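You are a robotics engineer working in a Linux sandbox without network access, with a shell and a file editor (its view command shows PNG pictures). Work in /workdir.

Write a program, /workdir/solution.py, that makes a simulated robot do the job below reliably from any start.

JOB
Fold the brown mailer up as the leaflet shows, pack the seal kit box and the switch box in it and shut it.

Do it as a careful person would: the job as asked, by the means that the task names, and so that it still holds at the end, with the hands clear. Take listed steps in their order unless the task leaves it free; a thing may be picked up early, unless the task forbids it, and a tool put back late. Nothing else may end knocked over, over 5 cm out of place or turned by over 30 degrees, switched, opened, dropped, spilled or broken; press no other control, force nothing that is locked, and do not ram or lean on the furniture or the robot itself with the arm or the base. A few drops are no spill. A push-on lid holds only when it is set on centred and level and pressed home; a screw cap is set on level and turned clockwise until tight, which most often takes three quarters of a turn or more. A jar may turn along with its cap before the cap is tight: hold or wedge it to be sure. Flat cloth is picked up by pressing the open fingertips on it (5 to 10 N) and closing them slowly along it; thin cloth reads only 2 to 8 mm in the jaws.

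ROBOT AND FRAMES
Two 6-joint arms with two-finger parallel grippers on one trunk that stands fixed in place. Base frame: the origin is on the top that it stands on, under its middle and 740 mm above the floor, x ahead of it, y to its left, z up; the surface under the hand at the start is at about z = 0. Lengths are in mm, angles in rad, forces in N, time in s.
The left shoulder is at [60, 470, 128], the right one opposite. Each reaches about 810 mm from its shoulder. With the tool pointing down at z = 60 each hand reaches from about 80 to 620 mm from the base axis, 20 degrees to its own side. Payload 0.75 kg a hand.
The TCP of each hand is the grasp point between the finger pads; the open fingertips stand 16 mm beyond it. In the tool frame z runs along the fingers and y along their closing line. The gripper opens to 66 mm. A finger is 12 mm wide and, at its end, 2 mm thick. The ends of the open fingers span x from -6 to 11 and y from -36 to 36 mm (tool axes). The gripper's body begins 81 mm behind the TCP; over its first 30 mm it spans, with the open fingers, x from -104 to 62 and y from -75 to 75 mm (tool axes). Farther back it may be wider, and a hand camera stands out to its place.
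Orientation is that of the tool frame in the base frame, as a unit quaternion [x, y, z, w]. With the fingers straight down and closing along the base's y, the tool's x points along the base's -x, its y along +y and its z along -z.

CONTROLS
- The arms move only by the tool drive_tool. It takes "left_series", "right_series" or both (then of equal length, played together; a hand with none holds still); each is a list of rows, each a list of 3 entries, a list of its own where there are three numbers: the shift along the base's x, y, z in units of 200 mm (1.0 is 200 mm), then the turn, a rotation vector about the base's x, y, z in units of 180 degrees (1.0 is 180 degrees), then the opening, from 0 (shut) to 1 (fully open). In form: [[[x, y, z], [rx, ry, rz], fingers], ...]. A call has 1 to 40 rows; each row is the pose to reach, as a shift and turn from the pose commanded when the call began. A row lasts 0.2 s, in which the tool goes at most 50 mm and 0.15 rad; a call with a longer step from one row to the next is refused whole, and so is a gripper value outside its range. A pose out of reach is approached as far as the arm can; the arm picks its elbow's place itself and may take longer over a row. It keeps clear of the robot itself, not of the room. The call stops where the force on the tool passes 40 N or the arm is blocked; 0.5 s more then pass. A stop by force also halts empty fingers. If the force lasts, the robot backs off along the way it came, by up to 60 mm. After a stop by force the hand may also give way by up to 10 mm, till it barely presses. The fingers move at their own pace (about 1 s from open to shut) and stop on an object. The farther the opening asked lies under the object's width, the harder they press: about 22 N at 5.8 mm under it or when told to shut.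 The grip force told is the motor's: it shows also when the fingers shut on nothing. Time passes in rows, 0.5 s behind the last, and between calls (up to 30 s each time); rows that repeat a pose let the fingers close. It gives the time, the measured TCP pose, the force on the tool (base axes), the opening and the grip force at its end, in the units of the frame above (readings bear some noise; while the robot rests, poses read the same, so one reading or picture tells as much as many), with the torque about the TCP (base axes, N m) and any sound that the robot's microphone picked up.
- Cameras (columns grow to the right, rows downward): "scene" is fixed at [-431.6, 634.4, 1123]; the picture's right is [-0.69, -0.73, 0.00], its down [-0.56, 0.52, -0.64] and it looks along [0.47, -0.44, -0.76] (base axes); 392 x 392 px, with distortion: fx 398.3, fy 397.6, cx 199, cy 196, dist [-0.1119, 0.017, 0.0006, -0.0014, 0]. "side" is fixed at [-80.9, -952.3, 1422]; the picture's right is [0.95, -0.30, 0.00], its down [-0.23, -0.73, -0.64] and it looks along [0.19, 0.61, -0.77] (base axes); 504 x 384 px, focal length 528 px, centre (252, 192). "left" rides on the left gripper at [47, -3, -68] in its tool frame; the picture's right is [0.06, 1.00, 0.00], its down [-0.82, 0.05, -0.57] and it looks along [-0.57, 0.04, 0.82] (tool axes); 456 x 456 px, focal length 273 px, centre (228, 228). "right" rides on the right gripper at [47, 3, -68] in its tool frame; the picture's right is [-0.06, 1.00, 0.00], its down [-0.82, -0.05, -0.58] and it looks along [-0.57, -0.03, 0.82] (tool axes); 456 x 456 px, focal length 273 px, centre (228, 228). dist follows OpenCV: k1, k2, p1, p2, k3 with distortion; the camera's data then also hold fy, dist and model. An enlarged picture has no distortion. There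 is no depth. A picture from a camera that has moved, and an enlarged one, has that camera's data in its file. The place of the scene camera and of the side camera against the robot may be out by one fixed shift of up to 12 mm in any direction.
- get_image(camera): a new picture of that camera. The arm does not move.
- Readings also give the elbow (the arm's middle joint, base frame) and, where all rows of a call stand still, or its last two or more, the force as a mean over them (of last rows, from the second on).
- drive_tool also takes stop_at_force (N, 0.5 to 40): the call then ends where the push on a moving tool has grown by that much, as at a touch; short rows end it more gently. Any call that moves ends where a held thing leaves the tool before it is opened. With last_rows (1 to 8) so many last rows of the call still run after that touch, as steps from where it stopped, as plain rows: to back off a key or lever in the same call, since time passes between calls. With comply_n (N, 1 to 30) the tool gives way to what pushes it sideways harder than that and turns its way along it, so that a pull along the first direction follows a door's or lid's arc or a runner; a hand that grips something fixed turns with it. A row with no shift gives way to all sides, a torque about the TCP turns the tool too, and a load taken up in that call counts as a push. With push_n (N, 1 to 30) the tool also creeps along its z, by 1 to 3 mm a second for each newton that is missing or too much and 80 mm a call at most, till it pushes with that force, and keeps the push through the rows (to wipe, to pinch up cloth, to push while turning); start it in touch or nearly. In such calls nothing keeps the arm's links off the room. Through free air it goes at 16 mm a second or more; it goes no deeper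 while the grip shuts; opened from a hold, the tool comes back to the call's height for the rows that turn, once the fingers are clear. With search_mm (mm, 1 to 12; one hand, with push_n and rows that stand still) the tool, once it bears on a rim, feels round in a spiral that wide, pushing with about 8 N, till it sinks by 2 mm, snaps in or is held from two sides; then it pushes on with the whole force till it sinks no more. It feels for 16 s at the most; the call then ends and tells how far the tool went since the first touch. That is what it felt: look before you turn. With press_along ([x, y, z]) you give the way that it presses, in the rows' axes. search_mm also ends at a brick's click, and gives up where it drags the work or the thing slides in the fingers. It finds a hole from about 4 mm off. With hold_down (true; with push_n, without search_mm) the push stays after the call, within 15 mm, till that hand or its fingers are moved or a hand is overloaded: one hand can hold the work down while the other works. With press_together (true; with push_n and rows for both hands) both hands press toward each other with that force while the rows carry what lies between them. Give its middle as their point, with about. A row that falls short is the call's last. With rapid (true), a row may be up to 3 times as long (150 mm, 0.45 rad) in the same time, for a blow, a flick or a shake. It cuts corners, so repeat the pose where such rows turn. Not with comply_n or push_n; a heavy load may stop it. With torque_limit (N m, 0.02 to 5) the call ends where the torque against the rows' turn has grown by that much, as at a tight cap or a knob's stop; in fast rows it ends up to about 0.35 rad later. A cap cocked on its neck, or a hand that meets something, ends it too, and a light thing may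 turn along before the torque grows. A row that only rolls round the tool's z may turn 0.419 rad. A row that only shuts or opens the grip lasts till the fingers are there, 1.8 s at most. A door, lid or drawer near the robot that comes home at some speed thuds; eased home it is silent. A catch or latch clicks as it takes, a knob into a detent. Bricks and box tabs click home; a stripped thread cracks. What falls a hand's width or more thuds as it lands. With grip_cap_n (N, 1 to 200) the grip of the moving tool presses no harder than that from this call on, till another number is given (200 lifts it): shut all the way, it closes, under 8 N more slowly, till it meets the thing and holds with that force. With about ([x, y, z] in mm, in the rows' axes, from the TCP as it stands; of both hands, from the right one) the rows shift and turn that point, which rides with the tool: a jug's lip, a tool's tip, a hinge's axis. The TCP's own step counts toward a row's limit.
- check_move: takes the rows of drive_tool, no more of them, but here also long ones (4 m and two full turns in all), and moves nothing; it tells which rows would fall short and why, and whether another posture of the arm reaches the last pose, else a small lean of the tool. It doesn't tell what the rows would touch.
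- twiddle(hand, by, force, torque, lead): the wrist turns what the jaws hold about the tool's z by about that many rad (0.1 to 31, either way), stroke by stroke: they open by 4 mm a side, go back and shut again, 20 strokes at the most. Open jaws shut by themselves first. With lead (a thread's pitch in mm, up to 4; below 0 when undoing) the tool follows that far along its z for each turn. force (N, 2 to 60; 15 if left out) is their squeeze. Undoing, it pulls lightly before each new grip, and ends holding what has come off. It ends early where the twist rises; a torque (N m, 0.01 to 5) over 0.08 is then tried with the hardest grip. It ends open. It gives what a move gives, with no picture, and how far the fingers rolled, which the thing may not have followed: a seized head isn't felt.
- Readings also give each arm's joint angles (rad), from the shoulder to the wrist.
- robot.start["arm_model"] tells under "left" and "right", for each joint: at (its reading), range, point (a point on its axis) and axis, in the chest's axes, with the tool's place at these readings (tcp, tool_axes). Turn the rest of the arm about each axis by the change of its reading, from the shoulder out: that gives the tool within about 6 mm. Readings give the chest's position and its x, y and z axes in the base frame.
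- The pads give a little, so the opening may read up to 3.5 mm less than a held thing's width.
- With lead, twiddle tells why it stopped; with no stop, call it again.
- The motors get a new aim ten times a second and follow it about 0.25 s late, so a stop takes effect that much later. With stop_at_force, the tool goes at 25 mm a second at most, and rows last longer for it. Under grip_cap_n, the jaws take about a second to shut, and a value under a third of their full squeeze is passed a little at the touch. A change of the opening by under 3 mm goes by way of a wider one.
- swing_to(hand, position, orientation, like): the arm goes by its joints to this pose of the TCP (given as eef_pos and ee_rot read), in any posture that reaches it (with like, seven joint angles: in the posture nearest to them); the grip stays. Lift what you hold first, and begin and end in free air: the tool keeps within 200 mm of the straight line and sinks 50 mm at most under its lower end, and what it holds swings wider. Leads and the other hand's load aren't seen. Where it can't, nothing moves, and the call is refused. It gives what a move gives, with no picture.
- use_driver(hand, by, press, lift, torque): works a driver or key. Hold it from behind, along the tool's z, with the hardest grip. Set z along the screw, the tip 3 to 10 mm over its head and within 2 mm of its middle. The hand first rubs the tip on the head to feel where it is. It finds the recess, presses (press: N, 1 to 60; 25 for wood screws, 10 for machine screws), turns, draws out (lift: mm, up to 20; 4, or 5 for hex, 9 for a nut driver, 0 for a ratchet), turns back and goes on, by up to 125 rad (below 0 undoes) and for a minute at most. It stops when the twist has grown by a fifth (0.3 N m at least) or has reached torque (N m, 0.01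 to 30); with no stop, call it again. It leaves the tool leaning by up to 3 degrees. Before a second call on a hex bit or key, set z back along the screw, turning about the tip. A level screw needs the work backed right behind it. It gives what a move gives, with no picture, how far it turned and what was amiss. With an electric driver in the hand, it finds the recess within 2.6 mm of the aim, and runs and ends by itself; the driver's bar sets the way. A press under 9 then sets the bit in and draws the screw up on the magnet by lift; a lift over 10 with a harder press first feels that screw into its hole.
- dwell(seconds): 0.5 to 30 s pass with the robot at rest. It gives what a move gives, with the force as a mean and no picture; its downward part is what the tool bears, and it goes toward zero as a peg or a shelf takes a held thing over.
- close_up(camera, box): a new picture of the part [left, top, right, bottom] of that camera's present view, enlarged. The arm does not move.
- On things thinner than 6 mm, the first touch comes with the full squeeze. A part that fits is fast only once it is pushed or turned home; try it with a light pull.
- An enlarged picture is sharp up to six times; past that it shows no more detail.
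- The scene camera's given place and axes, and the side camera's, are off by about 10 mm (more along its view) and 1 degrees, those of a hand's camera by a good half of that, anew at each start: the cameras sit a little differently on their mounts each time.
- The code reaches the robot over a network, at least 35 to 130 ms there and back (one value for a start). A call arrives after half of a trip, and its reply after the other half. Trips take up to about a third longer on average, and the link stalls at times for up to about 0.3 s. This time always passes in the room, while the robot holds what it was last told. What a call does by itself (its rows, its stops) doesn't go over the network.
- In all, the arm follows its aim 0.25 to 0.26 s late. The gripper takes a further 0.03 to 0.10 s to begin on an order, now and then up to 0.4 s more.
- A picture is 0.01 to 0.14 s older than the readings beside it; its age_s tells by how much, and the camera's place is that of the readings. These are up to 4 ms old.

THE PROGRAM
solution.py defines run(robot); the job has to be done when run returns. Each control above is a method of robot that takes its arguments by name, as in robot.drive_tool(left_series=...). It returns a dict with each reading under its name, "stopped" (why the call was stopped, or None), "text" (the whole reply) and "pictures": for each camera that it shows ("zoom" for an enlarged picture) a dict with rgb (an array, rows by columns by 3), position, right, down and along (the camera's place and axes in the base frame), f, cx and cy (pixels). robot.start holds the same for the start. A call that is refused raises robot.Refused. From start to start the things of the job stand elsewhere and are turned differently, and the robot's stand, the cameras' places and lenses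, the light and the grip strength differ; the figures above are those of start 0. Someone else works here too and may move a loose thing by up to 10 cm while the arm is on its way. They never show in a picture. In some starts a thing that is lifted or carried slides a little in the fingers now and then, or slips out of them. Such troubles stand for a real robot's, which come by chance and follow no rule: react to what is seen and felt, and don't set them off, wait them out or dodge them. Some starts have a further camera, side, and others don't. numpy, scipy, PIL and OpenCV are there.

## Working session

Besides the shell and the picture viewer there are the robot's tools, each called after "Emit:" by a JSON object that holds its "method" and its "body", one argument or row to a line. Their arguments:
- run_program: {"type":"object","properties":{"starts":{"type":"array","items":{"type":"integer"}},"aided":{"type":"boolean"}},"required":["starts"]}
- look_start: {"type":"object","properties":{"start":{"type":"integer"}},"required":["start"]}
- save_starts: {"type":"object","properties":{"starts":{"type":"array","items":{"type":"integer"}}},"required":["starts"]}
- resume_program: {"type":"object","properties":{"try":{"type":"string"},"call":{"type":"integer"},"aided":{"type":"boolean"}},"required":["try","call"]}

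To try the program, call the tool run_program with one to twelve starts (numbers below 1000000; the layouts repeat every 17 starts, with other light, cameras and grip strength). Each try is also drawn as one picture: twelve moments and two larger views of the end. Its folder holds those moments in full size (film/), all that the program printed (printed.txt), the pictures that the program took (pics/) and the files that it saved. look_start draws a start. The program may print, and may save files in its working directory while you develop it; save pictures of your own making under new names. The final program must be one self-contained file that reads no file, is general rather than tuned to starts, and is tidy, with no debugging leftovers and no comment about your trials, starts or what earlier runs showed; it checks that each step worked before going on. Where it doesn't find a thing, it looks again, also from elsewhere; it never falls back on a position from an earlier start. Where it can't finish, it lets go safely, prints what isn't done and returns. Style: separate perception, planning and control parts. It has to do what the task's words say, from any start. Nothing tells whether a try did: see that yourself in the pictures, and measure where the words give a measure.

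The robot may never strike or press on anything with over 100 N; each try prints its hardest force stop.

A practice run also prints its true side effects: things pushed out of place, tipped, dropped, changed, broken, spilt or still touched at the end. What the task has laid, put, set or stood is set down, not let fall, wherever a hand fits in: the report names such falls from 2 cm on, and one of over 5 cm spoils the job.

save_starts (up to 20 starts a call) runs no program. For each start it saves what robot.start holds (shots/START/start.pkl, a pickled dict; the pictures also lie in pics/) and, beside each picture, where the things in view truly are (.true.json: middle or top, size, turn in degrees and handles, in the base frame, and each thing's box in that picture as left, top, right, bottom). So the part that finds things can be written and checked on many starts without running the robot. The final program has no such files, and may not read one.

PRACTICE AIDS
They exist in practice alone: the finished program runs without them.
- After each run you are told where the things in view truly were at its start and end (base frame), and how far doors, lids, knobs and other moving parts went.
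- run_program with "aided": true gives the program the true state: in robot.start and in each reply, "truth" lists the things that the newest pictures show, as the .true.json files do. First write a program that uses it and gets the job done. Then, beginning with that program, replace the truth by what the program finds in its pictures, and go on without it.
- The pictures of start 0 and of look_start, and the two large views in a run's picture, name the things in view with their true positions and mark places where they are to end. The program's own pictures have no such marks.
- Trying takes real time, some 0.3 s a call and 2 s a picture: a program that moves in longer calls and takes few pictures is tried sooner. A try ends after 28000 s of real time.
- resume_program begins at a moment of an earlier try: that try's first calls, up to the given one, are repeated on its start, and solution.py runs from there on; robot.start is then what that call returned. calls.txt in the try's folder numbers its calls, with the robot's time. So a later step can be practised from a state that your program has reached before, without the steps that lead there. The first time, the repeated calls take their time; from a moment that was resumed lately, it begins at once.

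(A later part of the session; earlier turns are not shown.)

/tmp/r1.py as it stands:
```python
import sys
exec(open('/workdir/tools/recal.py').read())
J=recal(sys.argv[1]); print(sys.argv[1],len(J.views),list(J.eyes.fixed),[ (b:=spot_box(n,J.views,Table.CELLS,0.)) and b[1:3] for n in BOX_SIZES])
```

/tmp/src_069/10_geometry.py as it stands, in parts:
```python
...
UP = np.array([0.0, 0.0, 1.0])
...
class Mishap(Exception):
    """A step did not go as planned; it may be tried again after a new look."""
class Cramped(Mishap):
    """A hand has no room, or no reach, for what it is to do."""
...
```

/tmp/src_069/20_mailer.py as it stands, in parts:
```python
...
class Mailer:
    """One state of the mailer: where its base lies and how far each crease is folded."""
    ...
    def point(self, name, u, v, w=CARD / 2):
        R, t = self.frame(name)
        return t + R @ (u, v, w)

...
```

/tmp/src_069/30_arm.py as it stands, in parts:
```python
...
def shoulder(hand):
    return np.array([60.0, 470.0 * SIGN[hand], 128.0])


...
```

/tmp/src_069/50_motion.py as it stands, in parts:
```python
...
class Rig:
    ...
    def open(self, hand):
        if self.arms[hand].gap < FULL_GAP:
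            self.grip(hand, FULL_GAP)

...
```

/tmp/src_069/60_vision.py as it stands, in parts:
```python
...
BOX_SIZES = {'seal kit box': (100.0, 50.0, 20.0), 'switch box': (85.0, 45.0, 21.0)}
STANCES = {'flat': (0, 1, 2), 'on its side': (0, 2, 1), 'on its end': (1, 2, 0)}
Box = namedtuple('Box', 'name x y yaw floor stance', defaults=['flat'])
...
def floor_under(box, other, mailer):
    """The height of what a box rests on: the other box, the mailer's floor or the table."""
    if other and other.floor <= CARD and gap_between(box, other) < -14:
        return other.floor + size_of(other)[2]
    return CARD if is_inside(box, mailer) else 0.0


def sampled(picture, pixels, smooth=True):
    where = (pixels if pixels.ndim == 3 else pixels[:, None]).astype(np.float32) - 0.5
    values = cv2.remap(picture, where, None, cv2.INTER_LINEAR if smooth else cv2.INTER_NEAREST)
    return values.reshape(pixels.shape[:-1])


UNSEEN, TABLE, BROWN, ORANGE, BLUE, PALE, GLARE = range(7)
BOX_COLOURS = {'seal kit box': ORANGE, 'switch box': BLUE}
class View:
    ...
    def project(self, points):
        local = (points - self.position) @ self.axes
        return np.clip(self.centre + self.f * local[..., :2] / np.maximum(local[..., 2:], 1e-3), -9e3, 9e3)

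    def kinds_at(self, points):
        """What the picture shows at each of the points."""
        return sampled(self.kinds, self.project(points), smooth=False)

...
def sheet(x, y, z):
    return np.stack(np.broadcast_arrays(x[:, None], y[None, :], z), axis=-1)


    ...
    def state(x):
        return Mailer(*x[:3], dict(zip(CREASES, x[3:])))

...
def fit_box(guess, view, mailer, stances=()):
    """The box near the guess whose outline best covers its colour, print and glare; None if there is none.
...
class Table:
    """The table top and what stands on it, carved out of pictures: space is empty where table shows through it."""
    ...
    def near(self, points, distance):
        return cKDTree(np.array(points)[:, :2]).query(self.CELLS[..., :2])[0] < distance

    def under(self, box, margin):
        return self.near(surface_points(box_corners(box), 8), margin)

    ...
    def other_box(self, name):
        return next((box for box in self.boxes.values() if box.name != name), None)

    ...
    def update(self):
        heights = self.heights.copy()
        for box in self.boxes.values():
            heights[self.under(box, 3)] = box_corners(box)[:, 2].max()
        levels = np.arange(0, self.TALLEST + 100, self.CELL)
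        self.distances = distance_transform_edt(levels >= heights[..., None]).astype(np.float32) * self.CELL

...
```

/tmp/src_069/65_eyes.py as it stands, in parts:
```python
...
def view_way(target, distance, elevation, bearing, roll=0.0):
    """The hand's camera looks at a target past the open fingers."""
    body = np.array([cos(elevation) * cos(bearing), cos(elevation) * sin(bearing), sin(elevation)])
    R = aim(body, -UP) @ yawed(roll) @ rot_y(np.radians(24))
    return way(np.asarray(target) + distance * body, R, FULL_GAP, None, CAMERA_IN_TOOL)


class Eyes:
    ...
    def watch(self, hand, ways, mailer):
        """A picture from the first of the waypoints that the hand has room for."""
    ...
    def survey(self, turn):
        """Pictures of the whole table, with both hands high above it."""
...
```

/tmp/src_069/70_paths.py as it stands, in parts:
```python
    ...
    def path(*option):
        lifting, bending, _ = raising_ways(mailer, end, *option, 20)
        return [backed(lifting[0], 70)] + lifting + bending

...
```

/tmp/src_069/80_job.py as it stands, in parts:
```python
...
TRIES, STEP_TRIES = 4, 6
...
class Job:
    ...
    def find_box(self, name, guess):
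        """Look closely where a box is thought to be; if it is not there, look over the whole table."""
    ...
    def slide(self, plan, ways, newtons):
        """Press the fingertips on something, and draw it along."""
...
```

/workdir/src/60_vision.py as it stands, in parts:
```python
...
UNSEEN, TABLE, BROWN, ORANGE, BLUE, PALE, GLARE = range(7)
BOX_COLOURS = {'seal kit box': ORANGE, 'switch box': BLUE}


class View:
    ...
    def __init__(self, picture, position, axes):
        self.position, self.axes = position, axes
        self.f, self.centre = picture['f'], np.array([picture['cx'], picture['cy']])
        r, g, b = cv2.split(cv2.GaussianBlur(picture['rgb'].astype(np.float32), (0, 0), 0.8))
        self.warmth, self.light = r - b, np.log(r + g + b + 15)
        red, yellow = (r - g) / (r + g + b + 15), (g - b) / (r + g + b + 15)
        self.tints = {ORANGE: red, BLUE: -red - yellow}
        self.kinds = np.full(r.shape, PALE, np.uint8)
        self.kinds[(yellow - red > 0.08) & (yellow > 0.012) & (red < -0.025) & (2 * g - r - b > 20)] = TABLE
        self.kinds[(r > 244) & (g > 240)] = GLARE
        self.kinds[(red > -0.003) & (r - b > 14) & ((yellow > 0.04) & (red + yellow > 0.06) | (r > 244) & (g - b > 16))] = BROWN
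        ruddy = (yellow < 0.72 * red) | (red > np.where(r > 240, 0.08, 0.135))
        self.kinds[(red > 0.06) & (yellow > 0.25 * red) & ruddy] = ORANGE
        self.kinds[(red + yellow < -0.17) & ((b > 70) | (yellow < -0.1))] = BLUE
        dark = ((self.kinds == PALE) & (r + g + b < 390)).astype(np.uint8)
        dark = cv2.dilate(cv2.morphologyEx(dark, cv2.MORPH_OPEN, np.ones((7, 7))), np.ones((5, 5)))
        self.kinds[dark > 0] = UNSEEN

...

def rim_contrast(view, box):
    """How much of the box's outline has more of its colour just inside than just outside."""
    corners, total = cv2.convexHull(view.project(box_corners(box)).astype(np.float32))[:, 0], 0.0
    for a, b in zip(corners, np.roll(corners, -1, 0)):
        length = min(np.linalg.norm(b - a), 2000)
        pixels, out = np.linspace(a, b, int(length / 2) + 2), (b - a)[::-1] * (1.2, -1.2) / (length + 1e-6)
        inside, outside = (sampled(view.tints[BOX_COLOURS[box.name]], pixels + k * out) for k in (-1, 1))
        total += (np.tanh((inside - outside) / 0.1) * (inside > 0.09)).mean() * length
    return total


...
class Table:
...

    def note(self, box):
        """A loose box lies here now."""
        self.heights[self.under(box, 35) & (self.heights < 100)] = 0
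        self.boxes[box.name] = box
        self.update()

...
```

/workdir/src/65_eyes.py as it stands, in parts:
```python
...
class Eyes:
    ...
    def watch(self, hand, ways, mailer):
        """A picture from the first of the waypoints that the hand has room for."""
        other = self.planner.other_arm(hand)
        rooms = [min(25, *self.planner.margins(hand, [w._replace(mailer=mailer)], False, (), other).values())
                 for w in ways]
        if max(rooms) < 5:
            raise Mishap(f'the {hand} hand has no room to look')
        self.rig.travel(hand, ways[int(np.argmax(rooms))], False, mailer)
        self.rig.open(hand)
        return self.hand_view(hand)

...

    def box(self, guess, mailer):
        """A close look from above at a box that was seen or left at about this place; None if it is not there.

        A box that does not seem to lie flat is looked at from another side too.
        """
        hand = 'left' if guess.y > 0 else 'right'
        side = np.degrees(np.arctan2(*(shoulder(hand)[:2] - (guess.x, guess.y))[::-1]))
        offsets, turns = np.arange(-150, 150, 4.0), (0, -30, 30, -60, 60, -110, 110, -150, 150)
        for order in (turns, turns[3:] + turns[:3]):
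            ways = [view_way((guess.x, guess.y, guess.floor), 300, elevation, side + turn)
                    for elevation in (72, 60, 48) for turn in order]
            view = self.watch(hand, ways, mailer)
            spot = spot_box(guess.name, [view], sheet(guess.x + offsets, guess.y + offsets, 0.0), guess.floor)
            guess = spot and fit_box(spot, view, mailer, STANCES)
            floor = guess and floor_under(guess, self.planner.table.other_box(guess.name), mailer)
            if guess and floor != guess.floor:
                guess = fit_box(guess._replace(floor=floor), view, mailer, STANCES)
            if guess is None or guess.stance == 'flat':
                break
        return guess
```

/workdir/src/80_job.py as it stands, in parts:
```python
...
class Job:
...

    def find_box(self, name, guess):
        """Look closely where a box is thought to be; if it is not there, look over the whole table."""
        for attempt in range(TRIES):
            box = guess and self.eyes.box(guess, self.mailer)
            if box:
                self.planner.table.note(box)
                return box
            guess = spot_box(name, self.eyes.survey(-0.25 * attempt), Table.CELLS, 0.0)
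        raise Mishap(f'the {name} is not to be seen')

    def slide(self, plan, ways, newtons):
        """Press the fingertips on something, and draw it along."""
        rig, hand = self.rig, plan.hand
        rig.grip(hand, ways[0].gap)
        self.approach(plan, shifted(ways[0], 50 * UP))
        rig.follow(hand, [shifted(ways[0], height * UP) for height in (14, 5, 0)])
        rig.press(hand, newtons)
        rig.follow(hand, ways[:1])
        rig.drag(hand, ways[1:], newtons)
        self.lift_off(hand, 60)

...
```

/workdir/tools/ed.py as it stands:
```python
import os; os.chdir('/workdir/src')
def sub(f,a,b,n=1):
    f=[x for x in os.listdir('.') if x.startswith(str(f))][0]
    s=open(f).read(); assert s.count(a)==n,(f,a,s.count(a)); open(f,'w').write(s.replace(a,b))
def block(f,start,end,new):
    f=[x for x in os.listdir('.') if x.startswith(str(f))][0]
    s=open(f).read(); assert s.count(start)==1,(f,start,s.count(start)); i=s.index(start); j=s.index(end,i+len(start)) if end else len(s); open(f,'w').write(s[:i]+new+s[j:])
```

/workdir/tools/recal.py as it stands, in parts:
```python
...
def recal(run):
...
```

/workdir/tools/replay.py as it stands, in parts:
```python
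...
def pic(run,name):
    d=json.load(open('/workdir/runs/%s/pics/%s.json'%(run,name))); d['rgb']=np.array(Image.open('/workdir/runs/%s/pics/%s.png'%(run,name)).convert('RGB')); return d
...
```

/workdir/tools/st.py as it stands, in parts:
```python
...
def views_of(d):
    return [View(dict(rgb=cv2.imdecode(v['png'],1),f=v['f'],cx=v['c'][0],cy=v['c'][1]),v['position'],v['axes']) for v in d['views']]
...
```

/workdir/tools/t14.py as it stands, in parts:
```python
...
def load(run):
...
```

View /workdir/view/b.png

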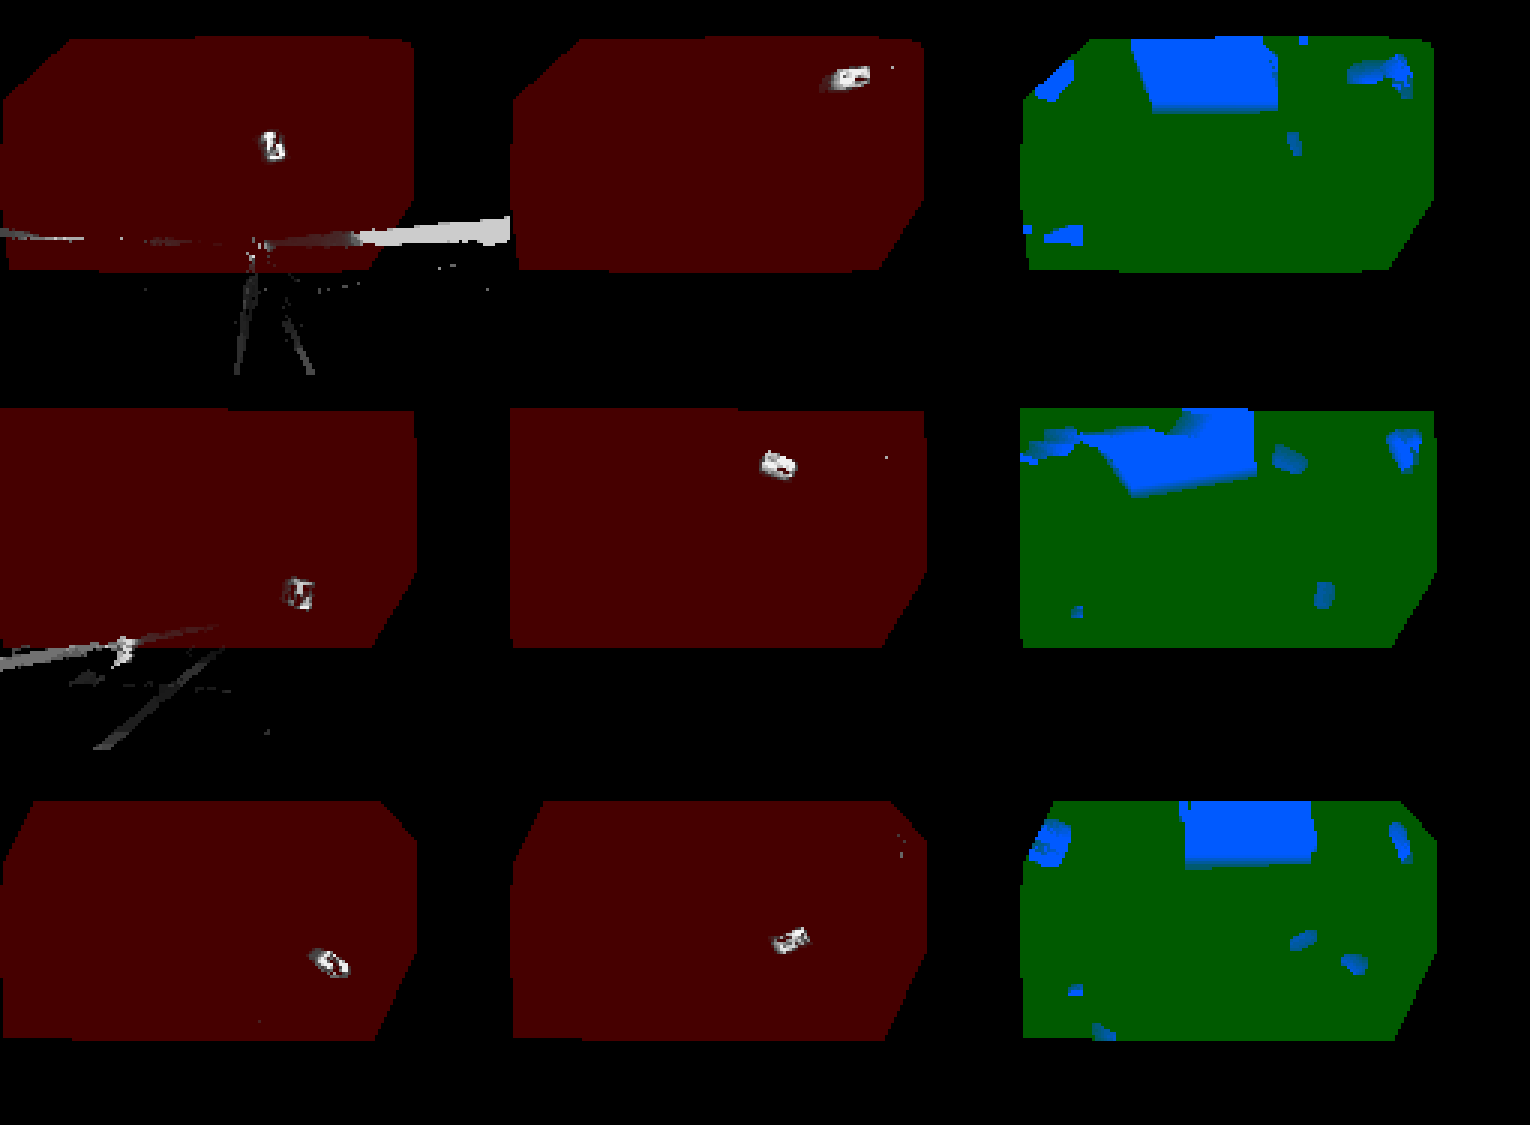

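```bash
cd /workdir; export OMP_NUM_THREADS=1; cat > /tmp/r3.py <<'E'
import sys
exec(open('/workdir/tools/recal.py').read())
rows=[]
for run,false,true in (('778405',(70,-700),(360,-72)),('51119',(-70,430),(108,-165))):
    J=recal('069_start'+run); ims=[]
    for v in J.views:
        rgb=cv2.GaussianBlur(pic('069_start'+run,v.n)['rgb'],(0,0),.8)
        for tag,p in (('false',false),('true',true)):
            P=sheet(np.arange(-25,26,3.)+p[0],np.arange(-25,26,3.)+p[1],18.).reshape(-1,3); k=v.kinds_at(P)==BLUE
            if k.mean()>.2 and (tag=='false' or 'zoom' in v.n):
                px=v.project(P[k]).astype(int); c=rgb[px[:,1],px[:,0]].astype(float); s=c.sum(1)+15
                print(run,v.n,tag,np.median(c,0),'b-r',np.percentile((c[:,2]-c[:,0])/s,(10,50,90)).round(2).tolist(),'b-g',np.percentile((c[:,2]-c[:,1])/s,(10,50,90)).round(2).tolist())
                if tag=='false' and not ims:
                    a=pic('069_start'+run,v.n)['rgb']; b=a.copy(); b[v.kinds==BLUE]=(255,0,255); ims=[cv2.resize(x[...,::-1],(600,480)) for x in (a,b)]
    rows.append(np.hstack(ims))
cv2.imwrite('/workdir/view/b.png',np.vstack(rows))
E
python3 /tmp/r3.py
```

```text
Traceback (most recent call last):
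  File "/tmp/r3.py", line 7, in <module>
    rgb=cv2.GaussianBlur(pic('069_start'+run,v.n)['rgb'],(0,0),.8)
                                             ^^^
AttributeError: 'View' object has no attribute 'n'
```

View /workdir/view/b.png

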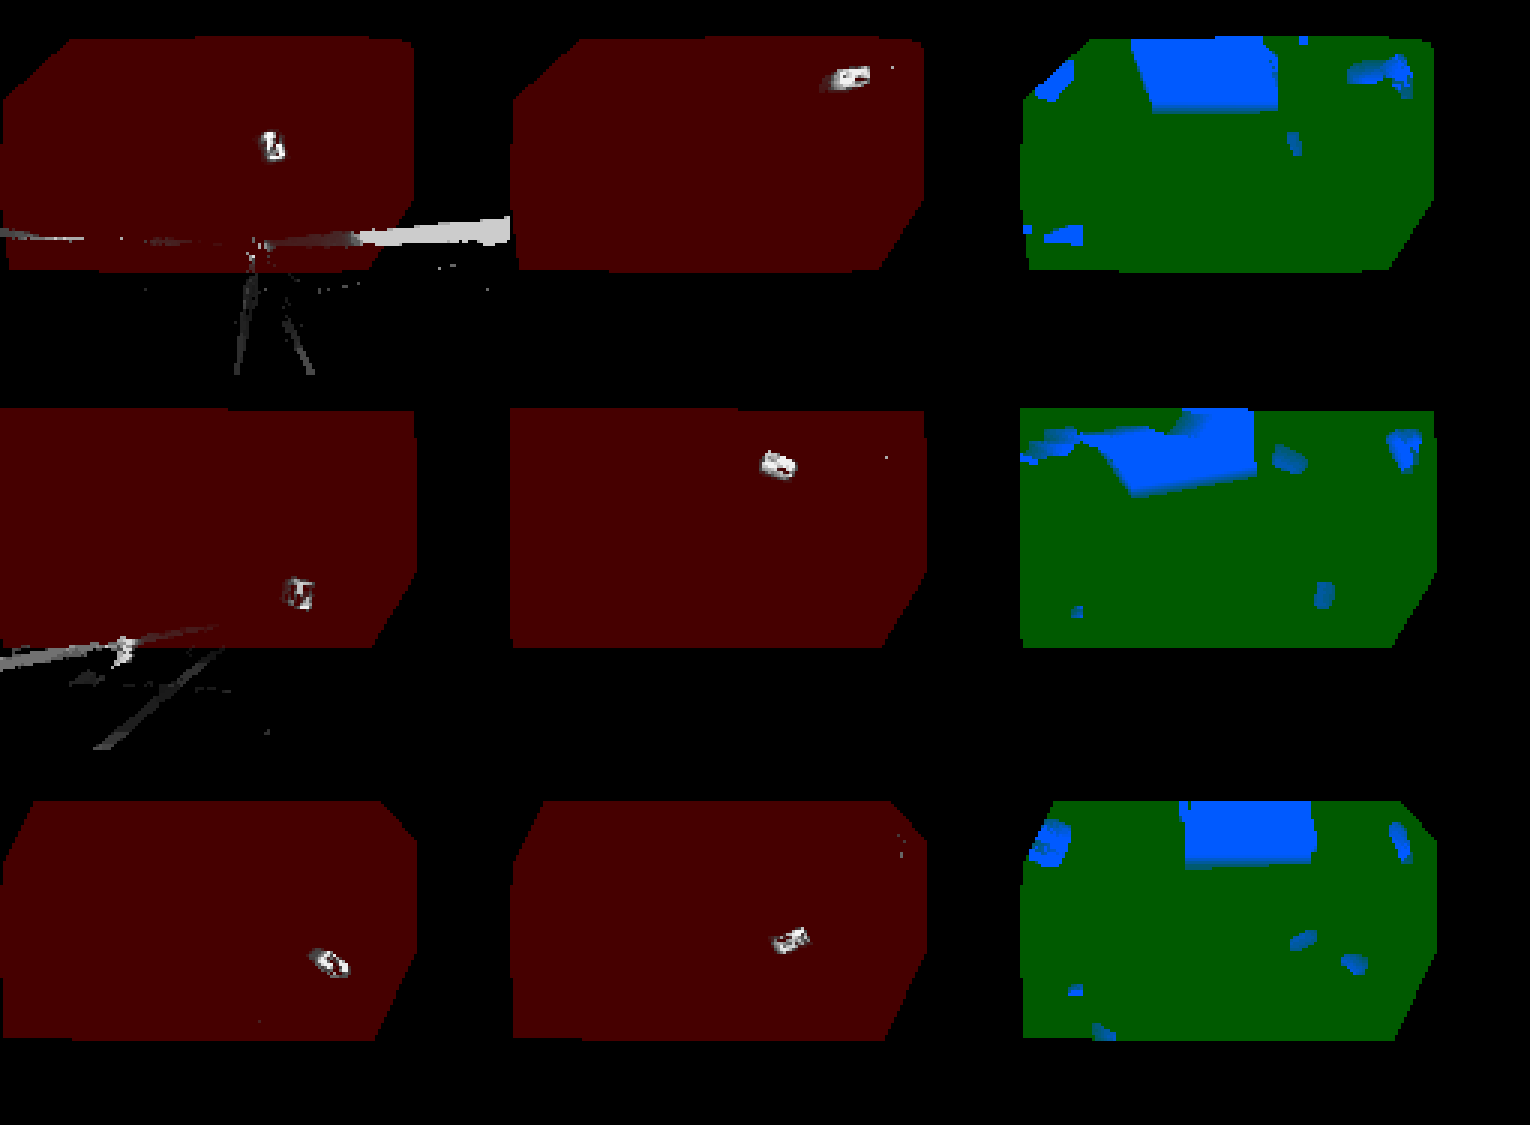

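```bash
cd /workdir; cat tools/boxes.py; cat tools/st.py; ls runs/*/calib.pkl | wc -l; ls runs/*/calib.pkl | sed 's/.*start//; s/\/.*//' | sort -un | tr '\n' ' '; ls runs/*/box_*.pkl | wc -l
```

```text
# refit saved box pictures with fit_box of src; lists errors (mailer-frame offset removed roughly)
exec(open('/workdir/tools/st.py').read())
BROWNVOTE=float(os.environ.get('BV',-0.2))
from multiprocessing import Pool
def one(f):
    d=pickle.load(open(f,'rb')); t=d['truth']
    if not t: return None
    D=os.path.dirname(f); n=int(f[-7:-4]); S=sorted(glob.glob(D+'/state_*.pkl')); S=[x for x in S if int(x[-7:-4])<=n] or S[:1]
    m=Mailer(*pickle.load(open(S[-1],'rb'))['mailer'])
    b=fit_box(Box(*d['guess']),views_of(d)[0],m)
    return (f.split('runs/')[1],d['guess'][0],d['guess'][4],None if b is None else (b.x-t['centre'][0],b.y-t['centre'][1],wrapped(b.yaw-t['yaw'],180)))
F=sorted(sum([glob.glob('/workdir/runs/%s*/box_*.pkl'%r) for r in sys.argv[2:]],[]))
with Pool(2) as p: R=[r for r in p.map(one,F) if r]
pickle.dump(R,open('/tmp/boxes_%s.pkl'%sys.argv[1],'wb'))
for r in R:
    if r[3] is None or np.hypot(*r[3][:2])>11 or abs(r[3][2])>4: print(r[0],r[1][:4],'%.0f'%r[2],r[3] and np.round(r[3],0))
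print(len(R))
# offline: J=load('049_start26',456) gives the job at that state with a kinematic fake robot; ALL[0]=n prints the n best options of each plan
import sys,os,glob
src=''.join(open(f).read() for f in sorted(glob.glob('/workdir/src/*.py')))+open('/workdir/dev2/harness.py').read()
exec(src); os.makedirs('/tmp/st',exist_ok=True); os.chdir('/tmp/st')
import builtins; log=print=builtins.print
_d=open('/workdir/tools/dry2.py').read(); exec(_d[_d.index('class Fake'):_d.index('R_=Fake()')])
sys.path.insert(0,'/workdir/tools'); from mont import mont as _mont
ALL=[0]; _choose=Planner.choose
def _all(s,options,path_of,touched=(),beside_other=False):
    options=list(options); rows=[]
    if ALL[0]:
        for o in options:
            for f in (False,True):
                W=s.margins(o[0],path_of(*o),f,touched,s.other_arm(o[0]) if beside_other else None); rows.append((s.soft_least(W),o,f,W))
        for m,o,f,W in sorted(rows,key=lambda r:-r[0])[:ALL[0]]: print('    %.0f'%m,str(o).replace('np.float64','')[:110],'flip' if f else '',{k:int(v) for k,v in sorted(W.items(),key=lambda t:t[1]) if v<12})
    return _choose(s,options,path_of,touched,beside_other)
Planner.choose=_all
def load(run,call):
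    global spy,spy_eyes
    spy=lambda:None; spy_eyes=lambda R:None
    d=pickle.load(open('/workdir/runs/%s/state_%03d.pkl'%(run,call),'rb'))
    F=Fake.__new__(Fake); F.start=dict(d['reading'],dry=True,truth=[]); F.q={h:np.array(F.start[h+'_joint angles'])[[0,1,3,4,5,6]] for h in SIGN}; F.gap={h:66. for h in SIGN}; F.t=0; F.frames={}
    J,R=resumed(F,run,call); F.job=J; J.fake=F; J.T=d['T']
    Eyes.has_moved=lambda s,m:False; Eyes.hand_view=lambda s,h:None
    return J
def views_of(d):
    return [View(dict(rgb=cv2.imdecode(v['png'],1),f=v['f'],cx=v['c'][0],cy=v['c'][1]),v['position'],v['axes']) for v in d['views']]
def tried(f,*a):
    try: f(*a)
    except Mishap as e: print('MISHAP',e)
69
0 1 3 4 5 8 11 17 18 19 20 22 23 24 26 34 35 36 37 38 39 40 41 42 43 44 45 46 47 48 49 50 105 106 107 108 109 112 201 204 205 206 207 1279
```

```bash
cd /workdir; export OMP_NUM_THREADS=1; sed -i 's/    for v in J.views:/    for v,(n,_,_) in zip(J.views,J.shots):\n        v.n=n/' /tmp/r3.py; python3 /tmp/r3.py
```

```text
778405 139_zoom true [ 64. 106. 155.] b-r [0.19, 0.25, 0.34] b-g [0.11, 0.14, 0.2]
778405 140_zoom false [ 56.  74. 104.] b-r [0.19, 0.19, 0.2] b-g [0.12, 0.12, 0.12]
778405 140_zoom true [ 63.5 107.  174.5] b-r [0.19, 0.3, 0.43] b-g [0.11, 0.18, 0.27]
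778405 148_zoom true [ 79. 128. 182.] b-r [0.17, 0.25, 0.36] b-g [0.08, 0.13, 0.21]
778405 149_zoom false [50. 67. 94.] b-r [0.19, 0.2, 0.2] b-g [0.12, 0.12, 0.13]
778405 149_zoom true [ 53.  101.5 185. ] b-r [0.19, 0.31, 0.44] b-g [0.11, 0.18, 0.27]
51119 137_zoom false [10. 16. 23.] b-r [0.19, 0.21, 0.23] b-g [0.1, 0.11, 0.16]
51119 137_zoom true [ 40.  71. 115.] b-r [0.19, 0.28, 0.4] b-g [0.1, 0.15, 0.22]
51119 146_zoom false [10. 17. 24.] b-r [0.19, 0.21, 0.23] b-g [0.1, 0.11, 0.18]
51119 147_zoom false [ 4.5  8.  15. ] b-r [0.2, 0.24, 0.3] b-g [0.1, 0.16, 0.24]
```

View /workdir/view/b.png

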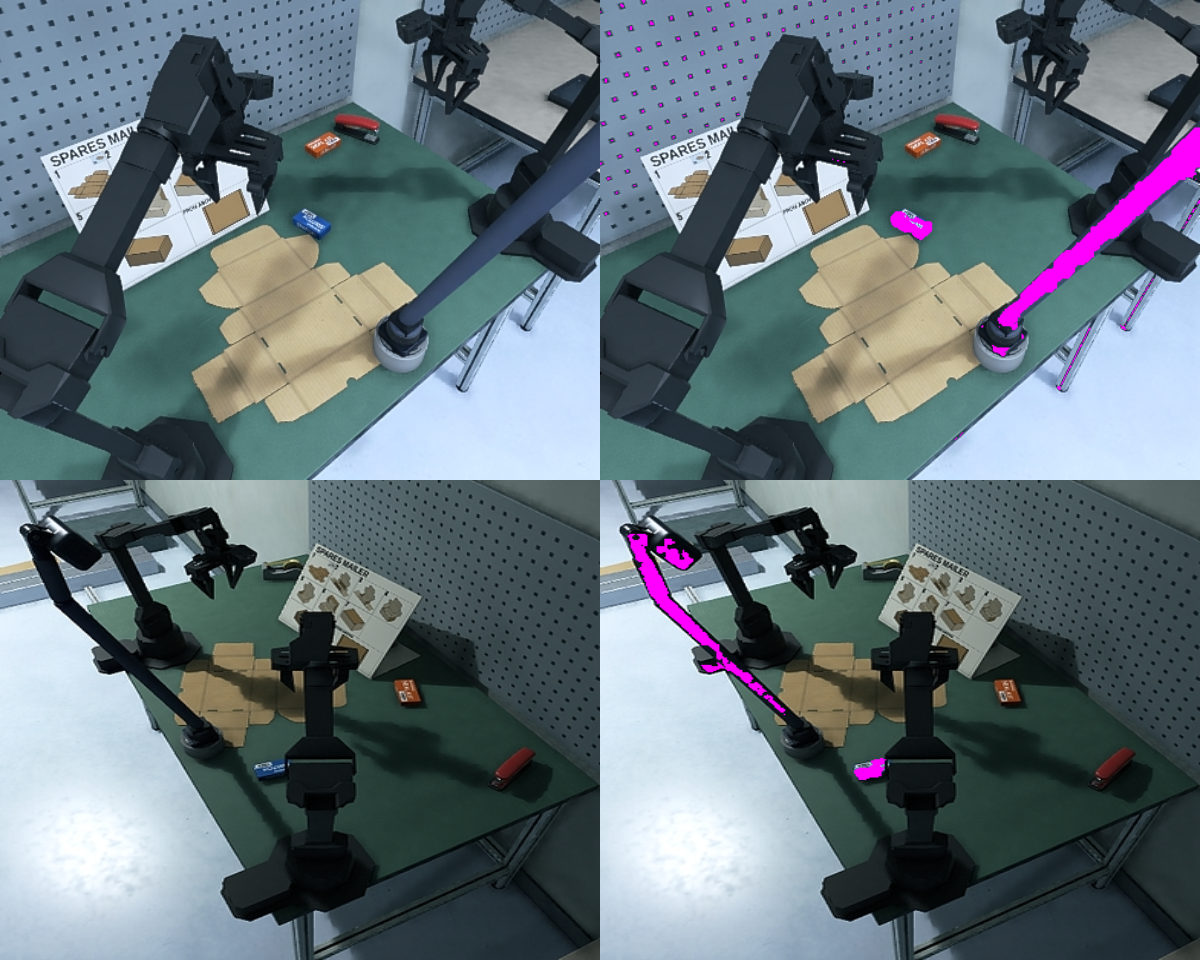

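Emit:
{"method": "save_starts", "body": {
  "starts": [733588,104309,936841,478549,110714,256747,685430]
}}

```text
shots/733588: start.pkl, pics/000_scene.true.json, pics/000_right.true.json, pics/000_left.true.json, pics/000_side.true.json
shots/104309: start.pkl, pics/000_scene.true.json, pics/000_right.true.json, pics/000_left.true.json, pics/000_side.true.json
shots/936841: start.pkl, pics/000_scene.true.json, pics/000_right.true.json, pics/000_left.true.json, pics/000_side.true.json
shots/478549: start.pkl, pics/000_scene.true.json, pics/000_right.true.json, pics/000_left.true.json, pics/000_side.true.json
shots/110714: start.pkl, pics/000_scene.true.json, pics/000_right.true.json, pics/000_left.true.json, pics/000_side.true.json
shots/256747: start.pkl, pics/000_scene.true.json, pics/000_right.true.json, pics/000_left.true.json, pics/000_side.true.json
shots/685430: start.pkl, pics/000_scene.true.json, pics/000_right.true.json, pics/000_left.true.json, pics/000_side.true.json
```

```bash
cd /workdir; sed -n 150,252p src/60_vision.py; grep -n "spot_box" src/*.py dev2/harness.py | cut -c1-170
```

```text
        behind, depth = first_hits(frames, self.position, beside)
        gap, rim = (depth - 1) * distance, np.isinf(depth)
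        level = (np.abs((frames[0][behind, :, 2] * up).sum(1)) > 0.85) & (np.abs(gap) < 25)
        seen = ((first_hits(frames, self.position, points)[1] - 1) * distance > -4) & ~level & (gap > -15)
        faces = -np.sign((sight * up).sum(1)) * np.where((sight * out).sum(1) < 0, CARD / 6, CARD / 2)
        pixels = self.project(points + up * faces[:, None])
        seen &= sampled(self.kinds, pixels, smooth=False) != UNSEEN
        samples = np.flatnonzero(seen)
        if not len(samples):
            return Matches(samples, samples, np.zeros((0, 2)), np.zeros((0, 2)), samples, 0.0, samples, samples)
        pixels, rim = pixels[seen], rim[seen]
        along = (self.project(points + np.cross(up, out)) - self.project(points))[seen]
        normals = along[:, ::-1] * (1, -1) / (np.linalg.norm(along, axis=1) + 1e-9)[:, None]
        normals *= np.sign(((self.project(beside) - self.project(points))[seen] * normals).sum(1))[:, None]
        offsets, strength = self.steps(pixels, normals, rim, reach)
        found = strength > 0.25
        astray = np.isin(sampled(self.kinds, pixels - normals * (reach + 1), smooth=False), (TABLE, PALE))
        gain = strength * np.exp(-(offsets / reach) ** 2)
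        score = (np.where(rim, gain - 0.4, 0.6 * gain - 0.15) - 0.6 * (astray & ~found)).sum()
        return Matches(samples[found], faces[seen][found], (pixels + normals * offsets[:, None])[found], normals[found],
                       (strength * np.where(rim, 1.0, 0.3))[found], score, samples[rim], samples[rim & found])

    def steps(self, pixels, normals, rim, reach):
        """The offset and strength (0 to 1) of the likeliest edge on a short line across each pixel."""
        offsets = np.arange(-reach - 3, reach + 4)
        lines = pixels[:, None] + normals[:, None] * offsets[:, None]
        kinds = sampled(self.kinds, lines + normals[:, None] / 2, smooth=False)
        warmth, light = sampled(self.warmth, lines), sampled(self.light, lines)
        fall = np.where(rim[:, None], (warmth[:, 1:-3] - warmth[:, 3:-1]) / 26,
                        np.abs(light[:, 1:-3] - light[:, 3:-1]) / 0.22)
        before, here, after = fall[:, :-2], fall[:, 1:-1], fall[:, 2:]
        inside, outside = kinds[:, :-6], kinds[:, 5:-1]
        fits = (((inside == BROWN) | (inside == GLARE)) & (outside != UNSEEN)
                & (((outside != BROWN) == rim[:, None]) | (outside == GLARE)))
        peaks = np.where(fits & (here >= before) & (here >= after), here, 0.0)
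        offsets = offsets[3:-3] + 0.5 * (before - after) / np.minimum(before - 2 * here + after, -1e-6)
        best = (np.minimum(peaks, 1.5) * np.exp(-np.minimum(offsets / reach, 9) ** 2)).argmax(1)
        rows = np.arange(len(best))
        return np.clip(offsets[rows, best], -reach, reach), np.minimum(peaks[rows, best], 1.0)

    def misses(self, frames, matches):
        """How far (pixels) each matched edge lies from its partner in the picture."""
        points = EDGE_POINT[matches.samples] + np.outer(matches.faces, UP)
        pixels = self.project(placed_points(frames, EDGE_PANEL[matches.samples], points))
        return ((pixels - matches.pixels) * matches.normals).sum(1)

    def align(self, mailer, slack):
        """Move the camera till the flat blank fits; how well that is known, or None if it does not fit."""
        seen, real = face_points(locate(mailer, [self], 70, 9)), face_points(mailer)
        shown = self.kinds_at(seen) != UNSEEN
        if np.count_nonzero(shown) < 40:
            return None
        rays = [(points[shown] - self.position) / np.linalg.norm(points[shown] - self.position, axis=1)[:, None]
                for points in (real, seen)]
        self.axes = axes = Rotation.align_vectors(*rays)[0].as_matrix() @ self.axes
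        frames, position = panel_frames(mailer), self.position
        spread, x = np.repeat([0.08, slack], 3), np.zeros(6)

        def misses(x):
            self.axes, self.position = rotation(x[:3]) @ axes, position + x[3:]
            return self.misses(frames, matches)

        for reach in (16, 12, 8, 6, 4, 3, 2):
            matches = self.match(mailer, reach)
            x, information = settle(misses, matches.weights, x, np.zeros(6), spread, reach / 3)
            close = np.count_nonzero(np.abs(misses(x)) < 1)
        return information if close > max(60, 0.5 * len(matches.rims)) else None


def settle(misses, weights, x, mean, spread, scale, rounds=2):
    """Robust least squares for x, whose entries may stray from their mean by about their spread.

    Misses well over `scale` hardly count. Gives x and its information matrix.
    """
    for _ in range(rounds):
        r = misses(x)
        J = np.column_stack([(misses(x + step) - r) * 1e3 for step in np.diag(spread / 1e3)])
        w = weights / (1 + (r / scale) ** 2) ** 2 / scale ** 2
        information = J.T @ (J * w[:, None]) + np.eye(len(x))
        x = x - spread * np.linalg.solve(information, J.T @ (w * r) + (x - mean) / spread)
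    return x, information / np.outer(spread, spread)


def sheet(x, y, z):
    return np.stack(np.broadcast_arrays(x[:, None], y[None, :], z), axis=-1)


def locate(mailer, views, shift, turn, cell=5.0):
    """The place, within a shift and turn, where the mailer covers most card and least else."""
    points, n = face_points(mailer.placed(0, 0, 0)), int(shift / cell)
    margin = int(np.hypot(points[:, 0], points[:, 1]).max() / cell) + 2
    offsets, levels = np.arange(-n - margin, n + margin + 1) * cell, np.round(points[:, 2] / 8).astype(int)
    votes = np.array([0, -1, 1, 0, 0, -1, 0.1], np.float32)
    layers = {k: sum(votes[view.kinds_at(sheet(mailer.x + offsets, mailer.y + offsets, 8.0 * k + 1))] for view in views)
              for k in set(levels)}
    best = (-np.inf,)
    for yaw in mailer.yaw + np.arange(-turn, turn + 1, 3.0):
        cells = np.round(points @ yawed(yaw).T / cell).astype(int) + margin
        score = sum(layers[k][i:i + 2 * n + 1, j:j + 2 * n + 1] for k, (i, j, _) in zip(levels, cells))
        i, j = np.unravel_index(score.argmax(), score.shape)
        best = max(best, (score[i, j], mailer.x + (i - n) * cell, mailer.y + (j - n) * cell, wrapped(yaw)))
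    return mailer.placed(*best[1:])

src/60_vision.py:333:def spot_box(name, views, cells, floor):
src/65_eyes.py:197:            spot = spot_box(guess.name, [view], sheet(guess.x + offsets, guess.y + offsets, 0.0), guess.floor)
src/80_job.py:78:                    self.find_box(name, spot_box(name, views, Table.CELLS, 0.0))
src/80_job.py:92:            guess = spot_box(name, self.eyes.survey(-0.25 * attempt), Table.CELLS, 0.0)
dev2/harness.py:111:    global fitted,share_found,fit_box,spot_box
dev2/harness.py:113:    def spot_box(name,views,cells,floor):
```

```bash
cd /workdir; export OMP_NUM_THREADS=1; (for s in 733588 535307 104309 936841 478549 110714 256747 685430; do echo 069_start$s; done | xargs -P2 -n1 python3 /tmp/r1.py | sed 's/np.float64//g')
cat > /tmp/e3.py <<'E'
import sys; sys.path.insert(0,'/workdir/tools')
from ed import *
sub(60,"BOX_COLOURS = {'seal kit box': ORANGE, 'switch box': BLUE}\n","BOX_COLOURS = {'seal kit box': ORANGE, 'switch box': BLUE}\nFAINTEST = {ORANGE: 0.06, BLUE: 0.17}\n")
sub(60,"self.kinds[(red > 0.06) & (yellow","self.kinds[(red > FAINTEST[ORANGE]) & (yellow")
sub(60,"self.kinds[(red + yellow < -0.17) & ((b > 70) | (yellow < -0.1))] = BLUE","self.kinds[(-red - yellow > FAINTEST[BLUE]) & (b - r > 20) & ((b > 70) | (yellow < -0.1))] = BLUE")
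block(60,'def spot_box(','def rim_contrast','''def colour_shares(colour, views, points):
    """How much of a colour the pictures show at each point. Dull hues, like that of the mast, count for little."""
    seen = vivid = 0
    for view in views:
        kinds, tints = view.kinds_at(points), sampled(view.tints[colour], view.project(points))
        seen += kinds != UNSEEN
        vivid += (kinds == colour) * np.clip((tints - FAINTEST[colour]) / 0.2, 0, 1)
    return (vivid / (seen + len(views) / 8)).astype(np.float32)


def spot_box(name, views, cells, floor, wanted=True):
    """The cell, of those wanted, over which the pictures show most of a box's colour, if any does."""
    share = colour_shares(BOX_COLOURS[name], views, cells + (floor + 18) * UP) * wanted
    share = cv2.GaussianBlur(share, (0, 0), 20 / np.linalg.norm(cells[1, 0] - cells[0, 0]))
    x, y, _ = cells[np.unravel_index(share.argmax(), share.shape)]
    return Box(name, x, y, 0.0, floor) if share.max() > 0.02 else None


''')
sub(60,'''    def note(self, box):''','''    def spot(self, name, views, ruled_out=()):
        """Where on the table a box is likeliest to be, away from the places that have been ruled out."""
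        wanted = self.top > 0
        for box in filter(None, ruled_out):
            wanted &= ~self.under(box, 50)
        return spot_box(name, views, self.CELLS, 0.0, wanted)

    def note(self, box):''')
sub(80,"spot_box(name, views, Table.CELLS, 0.0))","self.planner.table.spot(name, views))")
block(80,'    def find_box(','    def slide(','''    def find_box(self, name, guess):
        """Look closely where a box is thought to be; if it is not there, try the likeliest places on the table."""
        table, ruled_out = self.planner.table, []
        box = guess and self.eyes.box(guess, self.mailer)
        while box is None:
            if len(ruled_out) == TRIES:
                raise Mishap(f'the {name} is not to be seen')
            guess = table.spot(name, self.eyes.survey(-0.25 * len(ruled_out)), ruled_out)
            box = guess and self.eyes.box(guess, self.mailer)
            ruled_out.append(guess)
        table.note(box)
        return box

''')
sub(65,"raise Mishap(f'the {hand} hand has no room to look')","raise Cramped(f'the {hand} hand has no room to look')")
block(65,'    def box(self, guess, mailer):',None,'''    def box(self, guess, mailer):
        """A close look from above at a box that was seen or left at about this place; None if it is not there.

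        Unless a box is plainly lying flat there, the place is looked at from another side too.
        """
        hand, box = 'left' if guess.y > 0 else 'right', None
        side = np.degrees(np.arctan2(*(shoulder(hand)[:2] - (guess.x, guess.y))[::-1]))
        offsets, turns = np.arange(-150, 150, 4.0), (0, -30, 30, -60, 60, -110, 110, -150, 150)
        for order in (turns, turns[3:] + turns[:3]):
            ways = [view_way((guess.x, guess.y, guess.floor), 300, elevation, side + turn)
                    for elevation in (72, 60, 48) for turn in order]
            try:
                view = self.watch(hand, ways, mailer)
            except Cramped as mishap:
                print(f'looking for the {guess.name}: {mishap}')
                continue
            spot = spot_box(guess.name, [view], sheet(guess.x + offsets, guess.y + offsets, 0.0), guess.floor)
            box = spot and fit_box(spot, view, mailer, STANCES)
            floor = box and floor_under(box, self.planner.table.other_box(box.name), mailer)
            if box and floor != box.floor:
                box = fit_box(box._replace(floor=floor), view, mailer, STANCES)
            if box and box.stance == 'flat':
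                break
            guess = box or spot or guess
        return box
''')
E
python3 /tmp/e3.py
cat > tools/spots.py <<'E'
# all saved calibrations: table map, spotting of the boxes (true peak against best false peak), and parking
exec(open('/workdir/tools/recal.py').read())
from multiprocessing import Pool
def truth(s):
    T={}
    for f in glob.glob('/workdir/shots/%d/**/*.true.json'%(s%17),recursive=True):
        t=json.load(open(f)); T.update({x['name']:x for x in (t['things'] if isinstance(t,dict) else t)})
    return T
def one(run):
    s=int(run.split('start')[1]); T=truth(s); f='/workdir/runs/%s/calib.pkl'%run
    if os.path.exists(f): d=pickle.load(open(f,'rb')); V=views_of(d); blank=Mailer(*d['blank']); E=d['errors']
    else: J=recal(run); V=J.views; blank=J.mailer; E={h:a.errors for h,a in J.rig.arms.items()}
    t=Table(V,blank); out='%-16s L%-2d'%(run,s%17); worst=9
    for n in BOX_SIZES:
        c=T[n]['centre']; near=t.near([c],70); far=~t.near([c],110)
        for views in (V,V[-8:]):
            sh=cv2.GaussianBlur(colour_shares(BOX_COLOURS[n],views,t.CELLS+18*UP)*(t.top>0),(0,0),2); out+=' %.2f/%.2f'%(sh[near].max(),sh[far].max()); worst=min(worst,sh[near].max()/max(sh[far].max(),.02))
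        t.note(Box(n,*c[:2],T[n]['yaw'],0.))
    pickle.dump((t.top,t.heights,{k:tuple(b) for k,b in t.boxes.items()},state(blank),E),open('/tmp/st/table_%d.pkl'%s,'wb'))
    return worst,out
runs={}
for f in sorted(glob.glob('/workdir/runs/*/calib.pkl')): r=f.split('/')[-2]; runs[r.split('start')[1]]=r
runs=list(runs.values())+[os.path.basename(r) for a in sys.argv[1:] for r in glob.glob('/workdir/runs/%s_*'%a)]
with Pool(2) as p: R=p.map(one,runs)
for w,o in sorted(R)[:14]: print('%.1f'%w,o)
print(len(R))
E
time python3 tools/spots.py 069
```

```text
069_start733588 36 ['scene', 'side'] [((480.0), (-210.0)), ((230.0), (-170.0))]
069_start535307 36 ['scene', 'side'] [((500.0), (-140.0)), ((350.0), (-150.0))]
069_start104309 36 ['scene', 'side'] [((110.0), (280.0)), ((190.0), (400.0))]
069_start936841 36 ['scene', 'side'] [((410.0), (-200.0)), ((360.0), (-40.0))]
069_start478549 36 ['scene', 'side'] [((410.0), (-60.0)), ((270.0), (-200.0))]
069_start110714 36 ['scene', 'side'] [((350.0), (-20.0)), ((360.0), (-250.0))]
069_start256747 36 ['scene', 'side'] [((370.0), (-110.0)), ((160.0), (-160.0))]
069_start685430 36 ['scene', 'side'] [((430.0), (10.0)), ((320.0), (-250.0))]multiprocessing.pool.RemoteTraceback: 
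"""
Traceback (most recent call last):
  File "/workdir/tools/spots.py", line 11, in one
    if os.path.exists(f): d=pickle.load(open(f,'rb')); V=views_of(d); blank=Mailer(*d['blank']); E=d['errors']
                                                         ~~~~~~~~^^^
  File "<string>", line 27, in views_of
KeyError: 'views'
"""

The above exception was the direct cause of the following exception:

Traceback (most recent call last):
  File "/workdir/tools/spots.py", line 24, in <module>
    with Pool(2) as p: R=p.map(one,runs)
                         ~~~~~^^^^^^^^^^
KeyError: 'views'

real	0m32.227s
user	0m55.015s
sys	0m2.144s
```

```bash
cd /workdir; export OMP_NUM_THREADS=1; sed -i "s|for f in sorted(glob.glob('/workdir/runs/\*/calib.pkl')): r=|for f in sorted(f for f in glob.glob('/workdir/runs/*/calib.pkl') if {'views','errors','blank'}<=set(pickle.load(open(f,'rb')))): r=|" tools/spots.py; time python3 tools/spots.py 069 2>&1 | tail -20
```

```text
5.2 054_start41      L7  0.38/0.00 0.34/0.01 0.28/0.02 0.33/0.06
5.5 069_start778405  L9  0.27/0.04 0.33/0.01 0.29/0.03 0.32/0.06
5.9 035_start4       L4  0.29/0.05 0.38/0.00 0.24/0.01 0.29/0.02
6.2 069_start110714  L10 0.27/0.00 0.33/0.01 0.12/0.00 0.16/0.00
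6.3 035_start8       L8  0.23/0.02 0.28/0.02 0.13/0.00 0.18/0.00
6.7 069_start733588  L4  0.26/0.04 0.40/0.02 0.19/0.00 0.22/0.00
6.9 068_start106     L4  0.26/0.02 0.38/0.02 0.14/0.00 0.16/0.00
7.0 033_start0       L0  0.28/0.01 0.34/0.02 0.14/0.00 0.20/0.00
7.1 052_start38      L4  0.25/0.03 0.34/0.01 0.14/0.00 0.19/0.00
7.2 052_start44      L10 0.36/0.01 0.46/0.01 0.14/0.00 0.25/0.00
7.3 054_start34      L0  0.31/0.01 0.39/0.02 0.15/0.00 0.21/0.00
7.5 052_start43      L9  0.30/0.04 0.41/0.04 0.24/0.00 0.21/0.00
8.0 066_start201     L14 0.43/0.02 0.36/0.04 0.20/0.00 0.19/0.00
8.2 065_start112     L10 0.28/0.00 0.28/0.01 0.16/0.00 0.21/0.00
54
real	0m24.737s
user	0m43.785s
sys	0m2.026s
```

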